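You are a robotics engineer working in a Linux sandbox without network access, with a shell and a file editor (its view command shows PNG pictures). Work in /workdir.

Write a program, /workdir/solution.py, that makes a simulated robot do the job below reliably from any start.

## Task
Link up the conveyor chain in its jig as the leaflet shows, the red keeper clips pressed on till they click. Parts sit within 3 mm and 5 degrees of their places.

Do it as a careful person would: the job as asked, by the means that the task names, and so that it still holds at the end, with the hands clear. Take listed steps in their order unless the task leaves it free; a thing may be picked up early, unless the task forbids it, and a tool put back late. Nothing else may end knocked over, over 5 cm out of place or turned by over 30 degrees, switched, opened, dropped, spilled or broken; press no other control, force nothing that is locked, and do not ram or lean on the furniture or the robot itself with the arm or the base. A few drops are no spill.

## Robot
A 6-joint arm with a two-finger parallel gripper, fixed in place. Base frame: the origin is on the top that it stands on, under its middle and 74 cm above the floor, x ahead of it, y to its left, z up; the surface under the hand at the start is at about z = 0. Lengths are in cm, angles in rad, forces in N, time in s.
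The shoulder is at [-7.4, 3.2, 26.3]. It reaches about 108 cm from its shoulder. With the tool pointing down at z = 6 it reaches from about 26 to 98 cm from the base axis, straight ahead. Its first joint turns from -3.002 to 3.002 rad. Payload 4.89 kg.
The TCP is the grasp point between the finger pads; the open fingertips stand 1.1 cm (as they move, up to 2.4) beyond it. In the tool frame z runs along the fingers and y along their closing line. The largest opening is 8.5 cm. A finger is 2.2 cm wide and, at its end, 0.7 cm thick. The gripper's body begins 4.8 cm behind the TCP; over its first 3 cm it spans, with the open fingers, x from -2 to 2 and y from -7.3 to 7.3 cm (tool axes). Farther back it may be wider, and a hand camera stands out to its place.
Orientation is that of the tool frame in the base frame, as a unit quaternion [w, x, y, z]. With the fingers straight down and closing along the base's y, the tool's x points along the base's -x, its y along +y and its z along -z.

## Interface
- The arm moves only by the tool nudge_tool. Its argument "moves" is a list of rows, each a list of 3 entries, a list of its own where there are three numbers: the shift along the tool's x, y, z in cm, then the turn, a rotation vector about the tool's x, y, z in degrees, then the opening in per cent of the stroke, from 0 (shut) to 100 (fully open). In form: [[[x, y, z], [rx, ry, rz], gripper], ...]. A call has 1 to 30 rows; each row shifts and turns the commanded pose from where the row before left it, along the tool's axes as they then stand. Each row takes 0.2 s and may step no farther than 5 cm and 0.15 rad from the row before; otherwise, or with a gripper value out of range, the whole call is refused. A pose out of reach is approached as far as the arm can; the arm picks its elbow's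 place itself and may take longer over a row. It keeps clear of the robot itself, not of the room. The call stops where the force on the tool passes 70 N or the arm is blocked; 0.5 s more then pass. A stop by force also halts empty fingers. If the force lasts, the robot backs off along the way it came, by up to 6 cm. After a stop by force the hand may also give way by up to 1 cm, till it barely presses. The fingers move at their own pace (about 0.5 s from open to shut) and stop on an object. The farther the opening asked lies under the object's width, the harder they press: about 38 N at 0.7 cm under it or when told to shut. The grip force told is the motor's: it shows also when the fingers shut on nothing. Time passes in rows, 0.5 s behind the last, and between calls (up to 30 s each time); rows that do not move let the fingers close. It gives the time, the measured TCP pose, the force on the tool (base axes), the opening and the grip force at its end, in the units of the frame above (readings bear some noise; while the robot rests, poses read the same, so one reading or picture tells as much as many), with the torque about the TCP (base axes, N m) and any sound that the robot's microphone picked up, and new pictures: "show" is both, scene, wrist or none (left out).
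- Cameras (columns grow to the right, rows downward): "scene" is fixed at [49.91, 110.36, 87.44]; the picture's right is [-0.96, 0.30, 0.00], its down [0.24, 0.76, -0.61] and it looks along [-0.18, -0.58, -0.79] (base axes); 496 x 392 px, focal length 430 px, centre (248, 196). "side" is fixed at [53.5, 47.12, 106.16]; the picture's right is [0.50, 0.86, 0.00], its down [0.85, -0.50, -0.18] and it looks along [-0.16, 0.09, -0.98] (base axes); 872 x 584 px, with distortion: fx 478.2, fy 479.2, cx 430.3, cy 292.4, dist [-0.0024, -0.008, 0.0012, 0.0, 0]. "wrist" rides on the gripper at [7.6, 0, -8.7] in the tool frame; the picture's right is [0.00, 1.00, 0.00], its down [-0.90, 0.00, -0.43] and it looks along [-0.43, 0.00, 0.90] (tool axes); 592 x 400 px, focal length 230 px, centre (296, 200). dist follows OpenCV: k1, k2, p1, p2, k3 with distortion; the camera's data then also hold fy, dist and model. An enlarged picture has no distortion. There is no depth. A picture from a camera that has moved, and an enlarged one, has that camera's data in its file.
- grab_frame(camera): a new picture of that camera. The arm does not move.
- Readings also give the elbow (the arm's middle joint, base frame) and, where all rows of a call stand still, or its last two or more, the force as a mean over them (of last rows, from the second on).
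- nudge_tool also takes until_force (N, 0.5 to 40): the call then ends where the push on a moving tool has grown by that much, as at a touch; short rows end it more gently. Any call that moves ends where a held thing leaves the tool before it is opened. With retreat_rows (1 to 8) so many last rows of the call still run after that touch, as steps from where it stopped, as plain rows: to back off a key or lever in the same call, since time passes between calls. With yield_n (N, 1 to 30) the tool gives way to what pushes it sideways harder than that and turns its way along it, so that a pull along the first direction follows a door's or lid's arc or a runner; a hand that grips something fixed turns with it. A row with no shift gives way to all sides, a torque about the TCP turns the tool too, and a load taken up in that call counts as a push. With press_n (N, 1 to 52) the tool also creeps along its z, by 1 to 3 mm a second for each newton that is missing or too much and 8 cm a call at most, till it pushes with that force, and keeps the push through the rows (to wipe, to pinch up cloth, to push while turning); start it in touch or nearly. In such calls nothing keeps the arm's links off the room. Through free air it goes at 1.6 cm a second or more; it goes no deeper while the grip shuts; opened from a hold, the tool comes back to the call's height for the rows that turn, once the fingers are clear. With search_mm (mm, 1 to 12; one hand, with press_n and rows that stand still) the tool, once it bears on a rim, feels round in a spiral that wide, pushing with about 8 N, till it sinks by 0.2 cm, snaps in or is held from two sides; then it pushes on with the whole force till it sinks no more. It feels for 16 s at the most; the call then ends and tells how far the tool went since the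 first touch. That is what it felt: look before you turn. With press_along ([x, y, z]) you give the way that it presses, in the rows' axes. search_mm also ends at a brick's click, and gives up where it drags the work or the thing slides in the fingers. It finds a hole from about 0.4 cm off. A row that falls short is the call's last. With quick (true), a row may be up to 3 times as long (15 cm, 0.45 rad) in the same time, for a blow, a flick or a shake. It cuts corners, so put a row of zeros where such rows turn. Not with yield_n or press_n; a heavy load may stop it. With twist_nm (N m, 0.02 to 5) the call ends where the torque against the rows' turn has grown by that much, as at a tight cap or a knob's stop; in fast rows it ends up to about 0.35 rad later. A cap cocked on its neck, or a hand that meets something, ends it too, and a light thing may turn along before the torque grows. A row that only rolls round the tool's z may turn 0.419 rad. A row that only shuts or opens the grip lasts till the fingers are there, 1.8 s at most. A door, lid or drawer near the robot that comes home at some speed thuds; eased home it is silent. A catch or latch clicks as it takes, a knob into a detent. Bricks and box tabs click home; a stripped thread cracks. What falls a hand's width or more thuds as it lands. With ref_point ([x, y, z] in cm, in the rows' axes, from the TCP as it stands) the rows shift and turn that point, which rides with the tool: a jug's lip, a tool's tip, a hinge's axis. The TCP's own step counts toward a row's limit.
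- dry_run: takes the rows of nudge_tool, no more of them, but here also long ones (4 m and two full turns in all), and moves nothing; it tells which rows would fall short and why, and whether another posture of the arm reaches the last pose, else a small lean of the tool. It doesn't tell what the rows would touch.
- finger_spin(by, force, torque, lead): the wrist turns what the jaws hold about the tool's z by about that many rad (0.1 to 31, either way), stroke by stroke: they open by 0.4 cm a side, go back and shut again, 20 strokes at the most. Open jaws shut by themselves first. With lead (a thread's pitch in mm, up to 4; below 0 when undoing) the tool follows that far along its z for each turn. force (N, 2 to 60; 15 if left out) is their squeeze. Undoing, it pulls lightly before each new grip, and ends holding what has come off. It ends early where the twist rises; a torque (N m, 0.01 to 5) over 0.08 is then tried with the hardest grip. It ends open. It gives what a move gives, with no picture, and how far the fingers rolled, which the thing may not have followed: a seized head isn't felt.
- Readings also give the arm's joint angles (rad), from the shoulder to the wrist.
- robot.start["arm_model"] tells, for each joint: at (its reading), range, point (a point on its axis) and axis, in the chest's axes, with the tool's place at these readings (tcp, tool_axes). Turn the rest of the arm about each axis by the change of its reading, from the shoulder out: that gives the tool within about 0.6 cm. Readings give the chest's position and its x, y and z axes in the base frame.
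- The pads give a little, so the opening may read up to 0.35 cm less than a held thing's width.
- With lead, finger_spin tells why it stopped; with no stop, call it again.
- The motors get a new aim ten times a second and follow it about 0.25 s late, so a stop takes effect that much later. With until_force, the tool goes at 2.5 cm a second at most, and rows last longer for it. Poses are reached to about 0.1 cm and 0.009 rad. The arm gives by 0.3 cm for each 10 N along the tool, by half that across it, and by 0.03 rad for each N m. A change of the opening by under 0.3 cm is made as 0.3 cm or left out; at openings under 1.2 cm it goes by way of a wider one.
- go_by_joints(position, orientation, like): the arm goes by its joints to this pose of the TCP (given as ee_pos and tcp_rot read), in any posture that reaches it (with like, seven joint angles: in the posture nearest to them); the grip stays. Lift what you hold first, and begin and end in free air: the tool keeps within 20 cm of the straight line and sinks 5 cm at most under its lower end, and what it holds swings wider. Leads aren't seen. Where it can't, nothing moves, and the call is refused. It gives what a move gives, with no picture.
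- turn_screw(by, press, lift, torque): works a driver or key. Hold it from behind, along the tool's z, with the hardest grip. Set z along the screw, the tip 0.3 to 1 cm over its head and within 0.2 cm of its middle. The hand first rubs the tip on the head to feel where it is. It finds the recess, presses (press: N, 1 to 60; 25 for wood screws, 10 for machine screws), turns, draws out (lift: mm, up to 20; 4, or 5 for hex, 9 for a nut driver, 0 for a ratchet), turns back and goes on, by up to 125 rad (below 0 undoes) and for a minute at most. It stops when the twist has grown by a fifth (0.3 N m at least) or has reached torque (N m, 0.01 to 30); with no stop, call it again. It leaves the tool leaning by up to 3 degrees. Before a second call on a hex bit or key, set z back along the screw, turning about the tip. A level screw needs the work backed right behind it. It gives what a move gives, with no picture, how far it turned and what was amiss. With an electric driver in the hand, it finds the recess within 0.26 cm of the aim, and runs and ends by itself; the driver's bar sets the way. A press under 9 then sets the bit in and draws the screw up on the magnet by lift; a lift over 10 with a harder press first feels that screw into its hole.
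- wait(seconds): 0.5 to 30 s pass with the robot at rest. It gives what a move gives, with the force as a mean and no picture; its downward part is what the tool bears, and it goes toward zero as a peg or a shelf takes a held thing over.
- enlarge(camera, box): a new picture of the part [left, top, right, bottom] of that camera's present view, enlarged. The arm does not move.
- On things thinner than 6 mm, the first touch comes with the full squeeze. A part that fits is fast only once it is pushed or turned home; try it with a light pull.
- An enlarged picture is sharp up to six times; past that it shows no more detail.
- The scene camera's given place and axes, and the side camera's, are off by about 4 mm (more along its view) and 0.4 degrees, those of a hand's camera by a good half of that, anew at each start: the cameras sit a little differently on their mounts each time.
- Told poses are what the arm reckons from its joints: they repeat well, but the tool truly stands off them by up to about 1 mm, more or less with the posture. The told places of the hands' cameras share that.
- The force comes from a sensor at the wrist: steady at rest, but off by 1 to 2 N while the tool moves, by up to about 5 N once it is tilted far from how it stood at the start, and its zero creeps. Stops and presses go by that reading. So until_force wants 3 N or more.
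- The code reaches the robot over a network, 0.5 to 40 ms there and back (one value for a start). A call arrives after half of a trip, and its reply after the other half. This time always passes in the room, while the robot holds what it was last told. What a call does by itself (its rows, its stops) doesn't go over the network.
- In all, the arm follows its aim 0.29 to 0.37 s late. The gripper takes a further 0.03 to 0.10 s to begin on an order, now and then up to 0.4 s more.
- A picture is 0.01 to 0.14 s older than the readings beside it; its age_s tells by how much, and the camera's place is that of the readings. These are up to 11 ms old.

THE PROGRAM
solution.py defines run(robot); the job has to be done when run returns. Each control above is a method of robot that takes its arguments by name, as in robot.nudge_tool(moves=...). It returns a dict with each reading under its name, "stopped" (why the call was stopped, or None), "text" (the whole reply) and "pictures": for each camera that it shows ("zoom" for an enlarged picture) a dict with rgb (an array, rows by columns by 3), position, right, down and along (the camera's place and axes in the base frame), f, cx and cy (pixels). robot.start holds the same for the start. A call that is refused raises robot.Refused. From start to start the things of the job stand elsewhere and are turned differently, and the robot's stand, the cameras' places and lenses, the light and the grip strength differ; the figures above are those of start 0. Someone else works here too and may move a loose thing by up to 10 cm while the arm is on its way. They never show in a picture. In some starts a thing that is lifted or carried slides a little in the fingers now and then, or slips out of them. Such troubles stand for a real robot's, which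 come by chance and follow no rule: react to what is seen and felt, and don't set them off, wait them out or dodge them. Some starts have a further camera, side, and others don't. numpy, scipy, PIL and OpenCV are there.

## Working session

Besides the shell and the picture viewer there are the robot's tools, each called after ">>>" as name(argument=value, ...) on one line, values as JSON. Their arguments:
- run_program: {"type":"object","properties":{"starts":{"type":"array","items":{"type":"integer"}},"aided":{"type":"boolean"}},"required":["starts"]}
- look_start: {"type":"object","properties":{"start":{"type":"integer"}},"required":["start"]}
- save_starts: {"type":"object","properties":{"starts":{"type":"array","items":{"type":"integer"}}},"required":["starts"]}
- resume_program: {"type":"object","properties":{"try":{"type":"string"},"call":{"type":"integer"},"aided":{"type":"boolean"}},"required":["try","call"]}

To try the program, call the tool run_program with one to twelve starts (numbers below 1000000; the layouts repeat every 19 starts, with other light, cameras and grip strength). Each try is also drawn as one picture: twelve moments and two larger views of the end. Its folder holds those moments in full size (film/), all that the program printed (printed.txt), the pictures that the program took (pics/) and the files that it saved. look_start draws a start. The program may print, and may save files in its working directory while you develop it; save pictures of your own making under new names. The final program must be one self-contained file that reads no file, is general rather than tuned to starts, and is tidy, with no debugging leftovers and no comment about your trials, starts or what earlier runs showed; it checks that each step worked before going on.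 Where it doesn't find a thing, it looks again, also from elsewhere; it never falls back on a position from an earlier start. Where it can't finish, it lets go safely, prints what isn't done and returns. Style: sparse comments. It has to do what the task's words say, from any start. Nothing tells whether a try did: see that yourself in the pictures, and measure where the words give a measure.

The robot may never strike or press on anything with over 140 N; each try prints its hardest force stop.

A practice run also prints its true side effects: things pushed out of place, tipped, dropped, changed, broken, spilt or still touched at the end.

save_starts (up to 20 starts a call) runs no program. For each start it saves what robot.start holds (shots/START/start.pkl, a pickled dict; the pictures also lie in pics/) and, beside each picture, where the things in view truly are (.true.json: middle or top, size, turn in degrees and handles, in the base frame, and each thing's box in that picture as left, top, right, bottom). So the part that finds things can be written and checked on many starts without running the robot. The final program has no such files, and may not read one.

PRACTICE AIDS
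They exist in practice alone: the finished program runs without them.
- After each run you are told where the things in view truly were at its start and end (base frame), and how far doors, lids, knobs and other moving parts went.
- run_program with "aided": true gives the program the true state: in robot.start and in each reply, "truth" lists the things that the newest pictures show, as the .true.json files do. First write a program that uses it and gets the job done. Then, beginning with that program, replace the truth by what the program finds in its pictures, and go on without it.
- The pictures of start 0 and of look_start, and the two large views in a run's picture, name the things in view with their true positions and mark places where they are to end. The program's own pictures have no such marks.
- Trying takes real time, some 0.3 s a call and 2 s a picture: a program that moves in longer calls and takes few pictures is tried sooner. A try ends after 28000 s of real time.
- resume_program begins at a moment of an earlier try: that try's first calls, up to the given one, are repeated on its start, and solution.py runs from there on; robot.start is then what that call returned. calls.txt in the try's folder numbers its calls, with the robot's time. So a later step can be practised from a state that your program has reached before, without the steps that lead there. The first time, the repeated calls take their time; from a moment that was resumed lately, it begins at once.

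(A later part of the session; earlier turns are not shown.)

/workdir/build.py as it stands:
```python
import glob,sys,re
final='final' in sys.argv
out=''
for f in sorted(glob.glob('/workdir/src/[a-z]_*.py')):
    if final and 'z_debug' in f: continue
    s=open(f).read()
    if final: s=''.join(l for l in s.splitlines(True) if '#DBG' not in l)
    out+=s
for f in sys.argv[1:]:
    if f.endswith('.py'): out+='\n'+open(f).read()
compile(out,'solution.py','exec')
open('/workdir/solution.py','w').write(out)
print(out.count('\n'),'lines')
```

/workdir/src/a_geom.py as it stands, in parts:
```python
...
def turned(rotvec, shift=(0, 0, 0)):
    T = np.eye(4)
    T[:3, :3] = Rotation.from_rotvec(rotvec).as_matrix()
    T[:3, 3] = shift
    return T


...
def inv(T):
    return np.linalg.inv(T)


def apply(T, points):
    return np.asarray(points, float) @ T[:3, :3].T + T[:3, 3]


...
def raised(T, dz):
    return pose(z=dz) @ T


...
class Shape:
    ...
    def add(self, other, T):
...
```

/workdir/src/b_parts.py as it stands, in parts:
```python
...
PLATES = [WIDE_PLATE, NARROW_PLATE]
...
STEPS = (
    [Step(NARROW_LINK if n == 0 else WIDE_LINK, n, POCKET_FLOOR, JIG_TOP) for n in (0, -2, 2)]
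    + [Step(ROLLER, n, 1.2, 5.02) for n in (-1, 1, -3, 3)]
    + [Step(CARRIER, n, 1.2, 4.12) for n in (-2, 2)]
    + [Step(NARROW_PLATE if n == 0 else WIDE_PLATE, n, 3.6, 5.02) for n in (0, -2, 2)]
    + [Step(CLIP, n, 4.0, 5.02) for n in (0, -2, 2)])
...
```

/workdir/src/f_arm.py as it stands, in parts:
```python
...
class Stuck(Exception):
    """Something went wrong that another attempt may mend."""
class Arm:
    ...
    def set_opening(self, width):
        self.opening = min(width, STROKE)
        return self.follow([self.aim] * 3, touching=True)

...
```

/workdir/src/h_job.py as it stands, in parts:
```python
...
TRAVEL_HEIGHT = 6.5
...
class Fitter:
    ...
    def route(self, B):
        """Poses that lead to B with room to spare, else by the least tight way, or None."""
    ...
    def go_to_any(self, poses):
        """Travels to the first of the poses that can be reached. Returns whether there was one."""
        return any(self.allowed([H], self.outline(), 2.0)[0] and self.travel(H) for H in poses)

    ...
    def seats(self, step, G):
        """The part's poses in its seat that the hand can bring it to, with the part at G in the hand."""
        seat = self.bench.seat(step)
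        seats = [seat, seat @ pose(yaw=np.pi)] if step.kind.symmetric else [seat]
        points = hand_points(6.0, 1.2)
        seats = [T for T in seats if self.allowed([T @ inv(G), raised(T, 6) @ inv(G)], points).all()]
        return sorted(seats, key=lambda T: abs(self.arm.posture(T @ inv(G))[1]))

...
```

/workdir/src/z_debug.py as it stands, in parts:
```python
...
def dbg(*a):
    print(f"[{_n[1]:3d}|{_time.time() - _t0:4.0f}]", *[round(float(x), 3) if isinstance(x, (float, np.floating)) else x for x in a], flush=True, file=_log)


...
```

```bash
cd /workdir && cat exp5.py; echo ------; cat exp6.py; echo -----; cat ev.sh; echo ----; grep -n "" runs/044_start442/calls.txt | awk 'NR>0' | sed -n 1,5p; wc -l runs/044_start442/calls.txt; W=170 ./ev.sh runs/044_start442 | head -40
```

```text
_rng = np.random.default_rng()
_fit, _choose, _feel = Fitter.fit, Fitter.choose, Arm.feel
_once = set()
P_DROP, P_DRAG, P_SOFT = 0.33, 0.05, 0.25
def fit(self, step):
    arm = self.arm
    if STEPS.index(step) not in _once and _rng.random() < P_DROP:
        _once.add(STEPS.index(step))
        seat = self.seats(step, self.held.T)[0]
        for _ in range(20):
            d = _rng.normal(0, 1, 2) * _rng.choice([1.0, 3.0, 6.0])
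            T = pose(*d) @ raised(seat, TRAVEL_HEIGHT - step.seat) @ pose(yaw=_rng.normal(0, 0.5)) @ turned(np.r_[_rng.normal(0, .08, 2), 0])
            if self.go_to_any([raised(T, 0.5) @ inv(self.held.T)]): break
        dbg("INJECT drop", step.kind.name, step.pitches, "jig", apply(inv(self.bench.jig), T[:3, 3]))
        arm.set_opening(self.held_width + 1.2)
        arm.set_opening(0)
        raise Stuck("injected drop")
    return _fit(self, step)
def choose(self, step):
    if ("drag", STEPS.index(step)) not in _once and not any(p.stray for p in self.bench.loose) and step.kind not in PLATES:
        _once.add(("drag", STEPS.index(step)))
        if _rng.random() < P_DRAG:
            dbg("INJECT drag")
            return None
    return _choose(self, step)
def feel(self, H, force, step=0.15):
    if force == 28 and _rng.random() < P_SOFT:
        dbg("INJECT soft")
        return True
    return _feel(self, H, force, step)
Fitter.fit, Fitter.choose, Arm.feel = fit, choose, feel
------
import pickle as _p
DONE=6
_run = run
def run(robot):
    class R:
        def __getattr__(s, k): return getattr(robot, k)
    r = R(); r.start = dict(robot.start)
    if "arm_model" not in r.start:
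        r.start["arm_model"] = _p.load(open("/workdir/shots/3/start.pkl", "rb"))["arm_model"]
    r.start["pictures"] = {c: robot.grab_frame(camera=c)["pictures"][c] for c in ("scene", "wrist")}
    fj = Fitter.find_jig
    def find_jig(self):
        fj(self); self.bench.done = list(STEPS[:DONE])
    Fitter.find_jig = find_jig
    _run(r)
-----
#!/bin/bash
for d in "$@"; do echo "## $d"; grep -E "INJECT|TROUBLE|SLID|RETRY|NOT WHERE|UNRECOG|NOTHING|STRAY|  search \[\(|forgot|UNSEATED|PRESS|DRAG|CRASH|Error" $d/log.txt | sed 's/np.float64//g; s/stopped in row.*left the tool.*one hand/SLIP/; s/  */ /g; s/^\[ *\([0-9]*\)| *[0-9]*\]/\1/; s/open .*lean/lean/' | cut -c1-${W:-150}; done
----
1:1 4.1 s nudge_tool
2:2 4.1 s dry_run
3:3 9.8 s nudge_tool
4:4 9.8 s enlarge
5:5 10.0 s dry_run
647 runs/044_start442/calls.txt
## runs/044_start442
0 INJECT cast [1.15 0.85 1.15]
20 TROUBLE narrow pin link SLIP [32.42 33.5 9.23] jig [-21.401 -10.144 9.356]
25 search [('narrow pin link', (18.8))] [32.471 33.461 2.018] jig [-21.44 -10.195 2.144] tilt 0.041
49 SLID [-0.222 0.037 -0.032] [-0.189 3.095 -0.131] share 0.56
92 SLID [-0.022 -0.053 -0.271] [ 0.11 0.35 -0.187] share 0.501
135 TROUBLE roller link SLIP [28.48 90.44 8.59] jig [35.528 -6.045 8.716]
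141 search [('roller link', (26.1))] [28.788 96.463 1.058] jig [41.552 -6.336 1.184] tilt 1.312
162 TROUBLE roller link SLIP [29. 63.06 9.39] jig [ 8.149 -6.641 9.516]
166 search [('roller link', (24.3))] [31.856 54.453 1.084] jig [-0.45 -9.522 1.21 ] tilt 0.242
224 TROUBLE narrow side plate SLIP [21.41 55.01 8.93] jig [0.078 0.926 9.056]
228 search [('narrow side plate', (17.2))] [14.115 55.204 0.19 ] jig [0.251 8.222 0.316] tilt 0.707
236 TROUBLE narrow side plate the grip missed hand [13.12 55.24 2.18] jig [0.285 9.217 2.306]
241 search [('narrow side plate', (17.8))] [14.231 55.274 0.136] jig [0.322 8.106 0.262] tilt 0.553
249 TROUBLE narrow side plate the grip missed hand [13.25 55.27 2.18] jig [0.315 9.087 2.306]
253 search [('narrow side plate', (16.3))] [14.342 55.396 0.136] jig [0.444 7.995 0.263] tilt 0.78
261 TROUBLE narrow side plate the grip missed hand [13.39 55.43 2.24] jig [0.476 8.947 2.366]
263 NOT WHERE IT WAS narrow side plate [ 9.555 63.389 1.108]
271 TROUBLE narrow side plate the grip missed hand [13.42 55.41 2.37] jig [0.456 8.917 2.496]
275 search [('narrow side plate', (16.4))] [14.373 55.344 0.159] jig [0.393 7.964 0.285] tilt 1.233
283 TROUBLE narrow side plate the grip missed hand [13.79 55.62 2.23] jig [0.667 8.548 2.356]
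288 search [('narrow side plate', (15.9))] [14.377 55.083 0.165] jig [0.132 7.959 0.292] tilt 0.255
299 TROUBLE narrow side plate the grip missed hand [13.08 55.12 2.22] jig [0.165 9.256 2.346]
303 search [('narrow side plate', (16.5))] [14.376 55.088 0.127] jig [0.137 7.96 0.253] tilt 1.152
313 TROUBLE narrow side plate the grip missed hand [13.02 55.13 2.15] jig [0.175 9.316 2.276]
318 search [('narrow side plate', (15.5))] [14.398 55.065 0.155] jig [0.113 7.938 0.281] tilt 0.928
320 NOT WHERE IT WAS narrow side plate [ 9.381 63.336 1.095]
328 TROUBLE narrow side plate the grip missed hand [13.47 55.15 2.26] jig [0.196 8.866 2.386]
332 search [('narrow side plate', (15.7))] [14.4 55.081 0.154] jig [0.129 7.936 0.281] tilt 0.259
334 NOT WHERE IT WAS narrow side plate [ 9.72 63.377 1.105]
342 TROUBLE narrow side plate the grip missed hand [13.46 55.23 2.24] jig [0.276 8.877 2.366]
347 search [('narrow side plate', (15.8))] [14.385 55.139 0.14 ] jig [0.187 7.952 0.266] tilt 0.712
355 TROUBLE narrow side plate the grip missed hand [13.84 55.05 2.23] jig [0.097 8.496 2.356]
359 search [('narrow side plate', (15.0))] [14.401 55.919 0.199] jig [0.968 7.938 0.325] tilt 0.543
367 TROUBLE narrow side plate the grip missed hand [13.02 56.05 2.23] jig [1.095 9.319 2.356]
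369 NOT WHERE IT WAS narrow side plate [11.193 63.871 1.224]
369 TROUBLE narrow side plate it is no longer where it was hand [12.78 61.34 9.47] jig [6.384 9.574 9.596]
374 search [('narrow side plate', (14.9))] [14.363 55.948 0.105] jig [0.996 7.975 0.231] tilt 1.498
384 TROUBLE narrow side plate the grip missed hand [13.02 56.06 2.19] jig [1.105 9.319 2.316]
388 search [('narrow side plate', (15.0))] [14.39 55.976 0.162] jig [1.024 7.948 0.288] tilt 0.648
```

```bash
cd /workdir && grep -n -B3 -A6 "TROUBLE narrow side plate" runs/044_start442/log.txt | head -30 | cut -c1-220; awk '$2>600 && $2<680' runs/044_start442/calls.txt | head -40; cat src/z_debug.py
```

```text
211-[219| 692]    call 11 {'until_force': 3.5} t 624.3 hand [10.01 55.01  3.45] F [0.3 0.8 1.4] w 3.04 stopped in row 10: the force on the tool changed by as much  {}
212-[222| 697]   gripped 2.28 37.4 off [-0.029  0.004 -0.054] [-0.2, 0.7, 0.7]
213-[224| 701]    call 5 {} t 631.1 hand [21.41 55.01  8.93] F [0.3 0.8 0.7] w 1.29 stopped in row 4: the held thing left the tool; the commande {}
214:[224| 701] TROUBLE narrow side plate stopped in row 4: the held thing left the tool; the commanded pose is now the measured one hand [21.41 55.01  8.93] jig [0.078 0.926 9.056]
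215-[225| 702] ===== narrow side plate 0
216-[226| 706]    picture 58 close
217-[227| 710]    picture 59 close
218-[228| 714]    picture 60 close
219-[228| 725]   search [('narrow side plate', np.float64(17.2))] [14.115 55.204  0.19 ] jig [0.251 8.222 0.316] tilt 0.707
220-[228| 731]    picture 61 check
--
226-[231| 758]    call 21 {'until_force': 5} t 677.0 hand [13.34 55.18  2.38] F [-1.2 -0.1  0.5] w 8.06  {}
227-[232| 760]    call 11 {'until_force': 3.5} t 679.8 hand [13.34 55.16  1.51] F [-0.7  0.   3. ] w 8.09  {}
228-[235| 764]   gripped 6.61 9.5 off [ 0.102 -0.046  0.313] [-4.2, -2.7, 11.7]
229:[236| 766] TROUBLE narrow side plate the grip missed hand [13.12 55.24  2.18] jig [0.285 9.217 2.306]
230-[237| 767] ===== narrow side plate 0
231-[239| 774]    picture 64 close
232-[240| 778]    picture 65 close
233-[241| 781]    picture 66 close
234-[241| 794]   search [('narrow side plate', np.float64(17.8))] [14.231 55.274  0.136] jig [0.322 8.106 0.262] tilt 0.553
235-[242| 810]    picture 67 pick
--
237-[244| 823]    call 21 {'until_force': 5} t 737.0 hand [13.58 55.27  2.51] F [-1.1 -0.3  0.7] w 8.02  {}
238-[245| 825]    call 12 {'until_force': 3.5} t 740.3 hand [13.51 55.29  1.53] F [-1.   0.   1.2] w 8.06 stopped in row 12: the force on the tool changed by as much  {}
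239-[248| 829]   gripped 6.5 3.6 off [-0.034  0.04   0.413] [-5.8, -0.9, 10.4]
240:[249| 831] TROUBLE narrow side plate the grip missed hand [13.25 55.27  2.18] jig [0.315 9.087 2.306]
241-[250| 832] ===== narrow side plate 0
242-[251| 834]    picture 68 close
243-[252| 838]    picture 69 close
244-[253| 842]    picture 70 close
313 600.6 s nudge_tool
314 601.6 s nudge_tool
315 602.7 s nudge_tool
316 608.4 s nudge_tool
317 609.8 s nudge_tool
318 611.4 s nudge_tool
319 611.5 s enlarge
320 611.7 s dry_run
321 614.9 s nudge_tool
322 614.9 s enlarge
323 618.0 s nudge_tool
324 621.8 s nudge_tool
325 624.3 s nudge_tool
326 625.3 s nudge_tool
327 626.8 s nudge_tool
328 628.2 s nudge_tool
329 629.8 s nudge_tool
330 629.8 s dry_run
331 631.1 s nudge_tool
332 632.1 s nudge_tool
333 632.2 s dry_run
334 636.8 s nudge_tool
335 636.8 s enlarge
336 636.9 s dry_run
337 640.9 s nudge_tool
338 640.9 s enlarge
339 641.0 s dry_run
340 645.0 s nudge_tool
341 645.0 s enlarge
342 656.5 s enlarge
343 656.7 s enlarge
344 659.1 s dry_run
345 661.5 s nudge_tool
346 661.6 s enlarge
347 672.2 s nudge_tool
348 677.0 s nudge_tool
349 679.8 s nudge_tool


import pickle as _pickle, time as _time
np.set_printoptions(precision=3, suppress=True, linewidth=200)
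_n = [0, 0]
_t0 = _time.time()
_log = open("log.txt", "w")


def dbg(*a):
    print(f"[{_n[1]:3d}|{_time.time() - _t0:4.0f}]", *[round(float(x), 3) if isinstance(x, (float, np.floating)) else x for x in a], flush=True, file=_log)


def dbg_call(arm, part, options):
    _n[1] += 1
    now = arm.now
    sound = {k: v for k, v in now.items() if "sound" in k or "heard" in k}
    if now["stopped"] or any(sound.values()) or options:
        dbg("   call", len(part), options, "t", now["time"], "hand", arm.hand[:3, 3], "F", np.array(now["wrist_force"]), "w", now["width"], (now["stopped"] or "")[:(200 if "70 N" in (now["stopped"] or "") else 60)], sound)


def dbg_picture(job, picture, name, **more):
    _n[0] += 1
    b = job.bench
    data = dict(rgb=np.clip(picture.rgb, 0, 255).astype(np.uint8), told=picture.told, T=picture.T, f=picture.f, centre=picture.centre,
                blockers=picture.blockers, hand=job.arm.hand, width=job.arm.width, jig=b.jig, leaflet=b.leaflet,
                loose=[(KINDS.index(p.kind), p.T) for p in b.loose], fitted=[(KINDS.index(p.kind), p.T) for p in b.fitted],
                held=job.held and (KINDS.index(job.held.kind), job.held.T), **more)
    _pickle.dump(data, open(f"p{_n[0]:03d}_{name}.pkl", "wb"))
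    dbg("   picture", _n[0], name)
```

```bash
cd /workdir && sed -i 's/^DONE=.*/DONE=9/' exp6.py && python build.py exp6.py && cat src/b_parts.py
```

```text
2012 lines


def plate_outline(wide, r=1.145):
    ears = [(x * 1.6, 2.9, 0.695) for x in (-1, 1)] if wide else []
    return hull_of([(-HALF, 0, r), (HALF, 0, r)] + ears)


def pin_link(wide):
    shape = Shape()
    shape.slab(plate_outline(wide), 0, 0.4)
    for x in -1, 1:
        shape.pin(x * HALF, 0, 0.395, 0.4, 4.22, 0.12)
        if wide:
            shape.pin(x * STUD[0], STUD[1], 0.3, 0.4, 3.32, 0.12)
    return shape


def side_plate(wide):
    shape = Shape()
    shape.slab(plate_outline(wide), 0, 0.4)
    for x in -1, 1:
        shape.hole(x * HALF, 0, 0.427, 0.49, 0.4)
        if wide:
            shape.hole(x * STUD[0], STUD[1], 0.335, 0.4, 0.4)
    return shape


def roller_link():
    shape = Shape()
    shape.slab(plate_outline(False), 0, 0.4)
    shape.slab(plate_outline(False), 2.0, 2.4)
    for x in -HALF, HALF:
        shape.hole(x, 0, 0.438, 0.516, 2.4)
        shape.cylinder(x, 0, 1.43, 0.46, 1.94)
        for z in 0.46, 1.94:
            shape.loop(hull_of([(x, 0, 1.43)]), z)
    return shape


def vee_carrier():
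    shape = Shape()
    outline = np.array([(-2.4, 1.7), (2.4, 1.7), (2.4, 5.69), (2, 5.69), (0, 3.7),
                        (-2, 5.69), (-2.4, 5.69)])
    shape.loop(outline, 0)
    shape.loop(outline, 2.3)
    shape.solid(box(-2.4, 2.4, 1.7, 3.7), 0, 2.3)
    for x in -1, 1:
        shape.solid(np.array([(0, 3.6), (2.4, 3.6), (2.4, 5.69), (2, 5.69), (0, 3.7)]) * (x, 1), 0, 2.3)
        shape.hole(x * STUD[0], STUD[1], 0.326, 0.434, 2.3)
    for x, y in outline:
        shape.edge([(x, y, 0), (x, y, 2.3)], closed=False)
    return shape


def keeper_clip():
    shape = Shape()
    shape.slab(plate_outline(False, 0.885), 0, 0.9)
    for x in -HALF, HALF:
        shape.hole(x, 0, 0.413, 0.515, 0.9)
    return shape


JIG_OUTLINE = box(-20.51, 20.51, -3.21, 6.84)
RACK_OUTLINE = box(-15, 15, 10.5, 17)
RACK_SLOTS = (-10.5, 0, 10.5)
RAIL_EDGE = 1.36


def jig_shape():
    shape = Shape(0.2)
    shape.solid(JIG_OUTLINE, 0, JIG_TOP)
    shape.loop(JIG_OUTLINE, JIG_TOP)
    for x, far in (-2 * PITCH, 3.667), (0, 1.217), (2 * PITCH, 3.667):
        shape.loop(box(x - 3.764, x + 3.764, -1.217, far), JIG_TOP)
    for x in -1, 1:
        shape.pin(x * 3.5 * PITCH, 0, 0.395, JIG_TOP, 2.6, 0.1)
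        shape.loop(hull_of([(x * 19.2, 5.52, 0.45)]), 1.32)
    return shape


JIG = jig_shape()


def leaflet_shape():
    """The leaning board; the origin is the middle of its lower edge."""
    shape = Shape(0.5)
    face = turned([np.radians(60), 0, 0], (0, 0.1, 0.5))
    shape.edge(apply(face, np.c_[box(-21, 21, 0, 30), np.zeros(4)]))
    for x in -10.1, 0, 10.1:
        shape.edge(apply(face, [(x, 0.75, 0), (x, 27, 0)]), closed=False)
    for v in 13.9, 27:
        shape.edge(apply(face, [(-20.2, v, 0), (20.2, v, 0)]), closed=False)
    shape.corners = np.array([(x, y, z) for x in (-21, 21) for y, z in
                              ((0, 0), (0, 0.5), (15.1, 26.6), (15.8, 26.6), (19.4, 0))])
    return shape


def hull_solid(points):
    return np.unique(np.round(ConvexHull(points).equations, 4), axis=0)


LEAFLET = leaflet_shape()
LEAFLET_SOLID = hull_solid(LEAFLET.corners)
STAND_SOLIDS = [prism(box(-12.5, 15.3, -21.3, 13.4), 6, 10.2), prism(hull_of([(6, 0, 9.5)], 12), 0, 6),
                prism(hull_of([(6, 0, 7.8)], 12), 10, 33), prism(hull_of([(-9, -16, 4.5)], 8), 10, 90)]
WALL = prism(box(-200, 200, 45, 90), -10, 200)


def rack_shape():
    shape = Shape(0.2)
    shape.slab(RACK_OUTLINE, 0, 0.3)
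    for x in RACK_SLOTS:
        for side in -1, 1:
            shape.slab(box(x + side * 0.6, x + side * RAIL_EDGE, 10.75, 16.8), 0.3, 1.2)
    return shape


RACK = rack_shape()

# A grip: the hand's place and turn on the part, the width between the pads, the height of the
# fingertips over the underside, and its cost. Parts are only fitted in grips that cost under 1.
Grip = namedtuple("Grip", "x y yaw width height cost")
# face: y and z of a plain spot on top of the part.
# symmetric: the same after half a turn; reversible: the same upside down.
Kind = namedtuple("Kind", "name shape colour face symmetric reversible grips")
ACROSS, LENGTHWISE = 0.0, np.pi / 2


def pin_grips():
    by_one_pin = [Grip(x, 0, a, 0.8, 0.9, 2.0) for x in (-HALF, HALF)
                  for a in np.radians(np.arange(0, 180, 15))]
    return [Grip(0, 0, LENGTHWISE, 5.87, 0.9, 0)] + by_one_pin


def shifted_grips(y, width, height, reach):
    return [Grip(x, y, ACROSS, width, height, 0.5 * abs(x)) for x in np.linspace(-reach, reach, 5)]


def end_grips(width, height):
    return [Grip(0, y, LENGTHWISE, width, height, 3 + abs(y)) for y in (0, -0.35, 0.35, -0.7, 0.7)]


WIDE_LINK = Kind("wide pin link", pin_link(True), "steel", (0, 0.4), False, False, pin_grips())
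NARROW_LINK = Kind("narrow pin link", pin_link(False), "steel", (0, 0.4), True, False, pin_grips())
ROLLER = Kind("roller link", roller_link(), "black", (0, 2.4), True, True,
              shifted_grips(0, 2.29, 0.55, 0.3) + end_grips(7.94, 0.5)
              + [Grip(x, 0, a, 2.86, 0.3, 2.0) for x in (-HALF, HALF)
                 for a in np.radians([-45, -30, -15, 0, 15, 30, 45])])
CARRIER = Kind("vee carrier", vee_carrier(), "yellow", (2.7, 2.3), False, True,
               [Grip(0, y, LENGTHWISE, 4.8, 0.5, abs(y - 3.5)) for y in (3.5, 3.0, 4.2)]
               + [Grip(x, 3.7, ACROSS, 4.0, 0.5, 2.0) for x in (-1.8, 1.8)])
WIDE_PLATE = Kind("wide side plate", side_plate(True), "steel", (0, 0.4), False, True,
                  shifted_grips(1.225, 4.74, 0.05, 0.5) + end_grips(7.37, 0.05))
NARROW_PLATE = Kind("narrow side plate", side_plate(False), "steel", (0, 0.4), True, True,
                    shifted_grips(0, 2.29, 0.05, 1.0) + end_grips(7.37, 0.05))
CLIP = Kind("keeper clip", keeper_clip(), "red", (0, 0.9), True, True,
            shifted_grips(0, 1.77, 0.2, 0.8) + end_grips(6.85, 0.15)
            + [Grip(x, 0, ACROSS, 1.77, z, 1.5 + z) for x in (-2.4, -1.6, 0, 1.6, 2.4) for z in (0.2, 0.45)])
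PLATES = [WIDE_PLATE, NARROW_PLATE]
KINDS = [WIDE_LINK, NARROW_LINK, ROLLER, CARRIER, *PLATES, CLIP]

# The leaflet's steps 2 to 6: part, place along the chain in pitches, height of its underside,
# and the height of the pins or the rim that it has to pass.
Step = namedtuple("Step", "kind pitches seat entry")
STEPS = (
    [Step(NARROW_LINK if n == 0 else WIDE_LINK, n, POCKET_FLOOR, JIG_TOP) for n in (0, -2, 2)]
    + [Step(ROLLER, n, 1.2, 5.02) for n in (-1, 1, -3, 3)]
    + [Step(CARRIER, n, 1.2, 4.12) for n in (-2, 2)]
    + [Step(NARROW_PLATE if n == 0 else WIDE_PLATE, n, 3.6, 5.02) for n in (0, -2, 2)]
    + [Step(CLIP, n, 4.0, 5.02) for n in (0, -2, 2)])


class Part:
    """detail: how well it was seen. A stray lies neither flat on the top nor on its rails."""

    def __init__(self, kind, T, detail=0.0, stray=False):
        self.kind, self.T, self.detail, self.stray = kind, T, detail, stray
        self.centre = apply(T, kind.shape.middle)
        self.solids = moved(kind.shape.solids, T)
        self.foot = apply(T, kind.shape.corners)[:, 2].min()

    def passes(self, shifts, solids):
        """Whether the part, shifted so, stays as clear of the solids as it is now."""
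        points = apply(self.T, self.kind.shape.points[::3])
        least = min(gaps(points, solids).min(), 0) - 0.1
        return all(gaps(points + shift, solids).min() > least for shift in shifts)
```

>>> resume_program(try="044_start442", call=332)

```text
start 442: the program ran to its end; ended at 960 s after 210 calls; force stops 0; side effects: none; picture: runs/045_start442/film.png
truly, at the start (base frame, cm): wide pin link middle [35.6, 50.5, 2.1], turned 169.0 degrees; wide side plate middle [7.9, 44.2, 1.4], turned 92.0 degrees; narrow pin link middle [32.5, 33.5, 2.1], turned 64.0 degrees; narrow side plate middle [10.0, 55.0, 1.4], turned 90.0 degrees; wide pin link middle [10.4, 22.3, 2.1], turned 170.0 degrees; wide side plate middle [8.8, 65.5, 1.4], turned 90.0 degrees; black roller link middle [8.5, 89.0, 1.2], turned 16.0 degrees; black roller link middle [26.2, 81.9, 1.2], turned -117.0 degrees; black roller link middle [2.9, 61.8, 1.2], turned -86.0 degrees; black roller link middle [28.8, 90.7, 1.2], turned -155.0 degrees; yellow vee carrier middle [10.0, 32.1, 1.2], turned 40.0 degrees; yellow vee carrier middle [3.9, 76.3, 1.2], turned 114.0 degrees; red keeper clip middle [32.8, 40.7, 0.5], turned -169.0 degrees; red keeper clip middle [47.2, 75.1, 0.5], turned 118.0 degrees; red keeper clip middle [33.6, 68.9, 0.5], turned 34.0 degrees
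truly, at the end (base frame, cm): wide pin link middle [21.1, 44.9, 2.9], turned 90.0 degrees; wide side plate middle [21.1, 44.8, 3.8], turned 90.0 degrees; narrow pin link middle [22.3, 55.1, 2.9], turned -90.0 degrees; narrow side plate middle [22.3, 55.0, 3.8], turned 90.0 degrees; wide pin link middle [21.1, 65.2, 2.9], turned 90.0 degrees; wide side plate middle [21.0, 65.2, 3.8], turned 90.0 degrees; black roller link middle [22.3, 60.2, 2.4], turned -90.0 degrees; black roller link middle [22.3, 50.0, 2.4], turned -91.0 degrees; black roller link middle [22.3, 39.8, 2.4], turned -90.0 degrees; black roller link middle [22.3, 70.3, 2.4], turned 90.0 degrees; yellow vee carrier middle [18.6, 44.8, 2.4], turned 90.0 degrees; yellow vee carrier middle [18.6, 65.2, 2.4], turned 90.0 degrees; red keeper clip middle [22.3, 44.9, 4.5], turned -90.0 degrees; red keeper clip middle [22.3, 65.2, 4.5], turned 90.0 degrees; red keeper clip middle [22.3, 55.1, 4.5], turned 90.0 degrees; leaflet middle [-10.9, 55.5, 13.3], turned 92.0 degrees
narrow side plate: stopped in row 5: the held thing left the tool
The chain is linked up and its three clips are on.
```

```bash
cd /workdir && W=190 ./ev.sh runs/045_start442; grep -E "pick|parked|gripped" runs/045_start442/log.txt | grep -v picture | head -12 | cut -c1-200
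```

```text
## runs/045_start442
21 TROUBLE narrow side plate SLIP [25.05 56.03 8.16] jig [ 1.097 -2.714 8.253]
25 search [('narrow side plate', (14.8))] [16.207 53.313 1.324] jig [-1.621 6.128 1.417] tilt 0.669
26 pick narrow side plate STRAY [16.207 53.313 1.324] -54.595 w 2.29 cost 4.169 lean 0.669 askew 0.0 slide [0. 0. 0.]
[ 13| 464] pick narrow side plate  [14.131 55.204  0.107] 94.426 w 7.37 cost 5.903 open 8.07 direct False lean 0.0 askew 0.0 slide [0. 0. 0.]
[ 19| 475]   gripped 7.37 36.0 off [ 0.004  0.083 -0.025] [-0.4, -0.9, 6.5]
[ 26| 514] pick narrow side plate STRAY [16.207 53.313  1.324] -54.595 w 2.29 cost 4.169 open 2.99 direct False lean 0.669 askew 0.0 slide [0. 0. 0.]
[ 32| 524]   gripped 2.28 37.1 off [ 0.07   0.    -0.075] [-0.1, -0.1, 1.6]
[ 38| 538]   parked [34.335 54.931 -0.093] dz -0.015 lean 0.236 tilt 0.0 drop 0.119
[ 41| 545] pick narrow side plate  [34.301 54.9    0.107] -71.132 w 2.29 cost 0.0 open 2.99 direct True lean 0.0 askew 0.0 slide [0. 0. 0.]
[ 47| 555]   gripped 2.28 36.9 off [ 0.045  0.039 -0.087] [0.1, 0.2, 1.1]
[ 56| 574] pick wide side plate  [ 7.979 44.125  1.307] 92.39 w 4.74 cost 0.0 open 5.44 direct True lean 0.0 askew 0.0 slide [0. 0. 0.]
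[ 62| 583]   gripped 4.71 38.6 off [-0.055  0.001 -0.075] [0.9, 0.7, 1.0]
[ 74| 610] pick wide side plate  [ 8.796 65.447  1.307] 90.183 w 4.74 cost 0.0 open 5.44 direct True lean 0.0 askew 0.0 slide [0. 0. 0.]
[ 80| 621]   gripped 4.71 38.8 off [ 0.063 -0.004 -0.105] [-0.2, -0.7, 6.2]
[ 92| 650] pick keeper clip  [33.609 68.85   0.357] 33.576 w 1.77 cost 0.0 open 3.37 direct True lean 0.0 askew 0.0 slide [0. 0. 0.]
```

View /workdir/runs/045_start442/film.png

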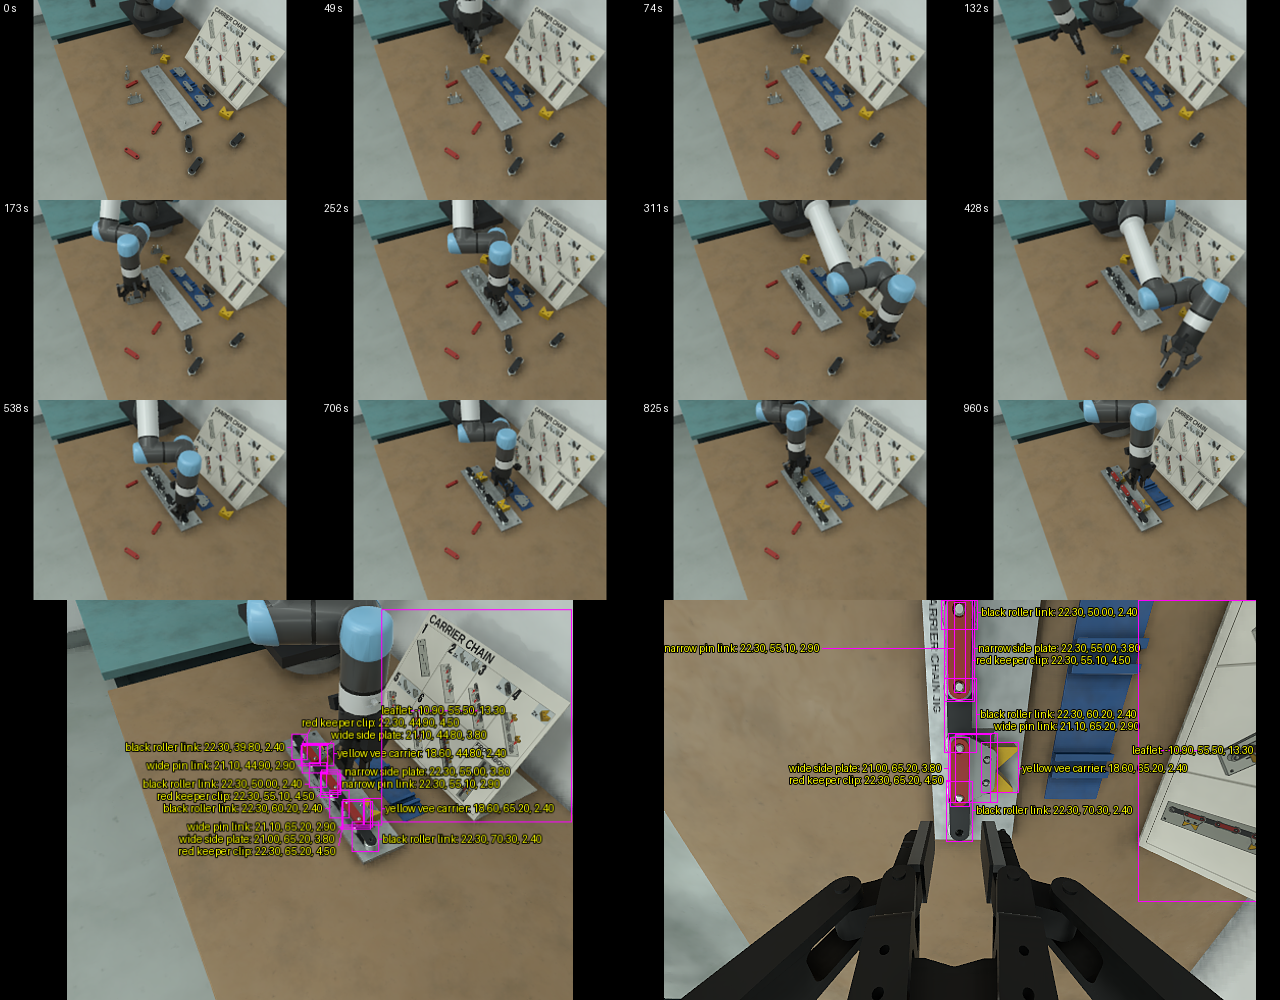

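```bash
cd /workdir && cat > exp12.py <<'EOF'
_rng = np.random.default_rng()
_fit = Fitter.fit
_once = set()
def fit(self, step):
    arm = self.arm
    if step.kind in PLATES and STEPS.index(step) not in _once and _rng.random() < 0.75:
        _once.add(STEPS.index(step))
        seat = self.seats(step, self.held.T)[0]
        A = arm.aim
        B = raised(seat, TRAVEL_HEIGHT - step.seat) @ inv(self.held.T)
        poses = [A] + self.route(B)
        k = _rng.integers(0, len(poses))
        u = _rng.random()
        H = poses[k].copy()
        H[:3, 3] = A[:3, 3] + u * (B[:3, 3] - A[:3, 3]) + np.r_[_rng.normal(0, 0.7, 2), 0]
        self.go_to_any([H @ turned(np.r_[_rng.normal(0, .08, 2), 0])])
        dbg("INJECT drop", step.kind.name, step.pitches, "jig", apply(inv(self.bench.jig), (arm.hand @ self.held.T)[:3, 3]))
        arm.set_opening(self.held_width + 1.2)
        arm.set_opening(0)
        raise Stuck("injected drop")
    return _fit(self, step)
Fitter.fit = fit
EOF
python build.py exp12.py
```

```text
2019 lines
```

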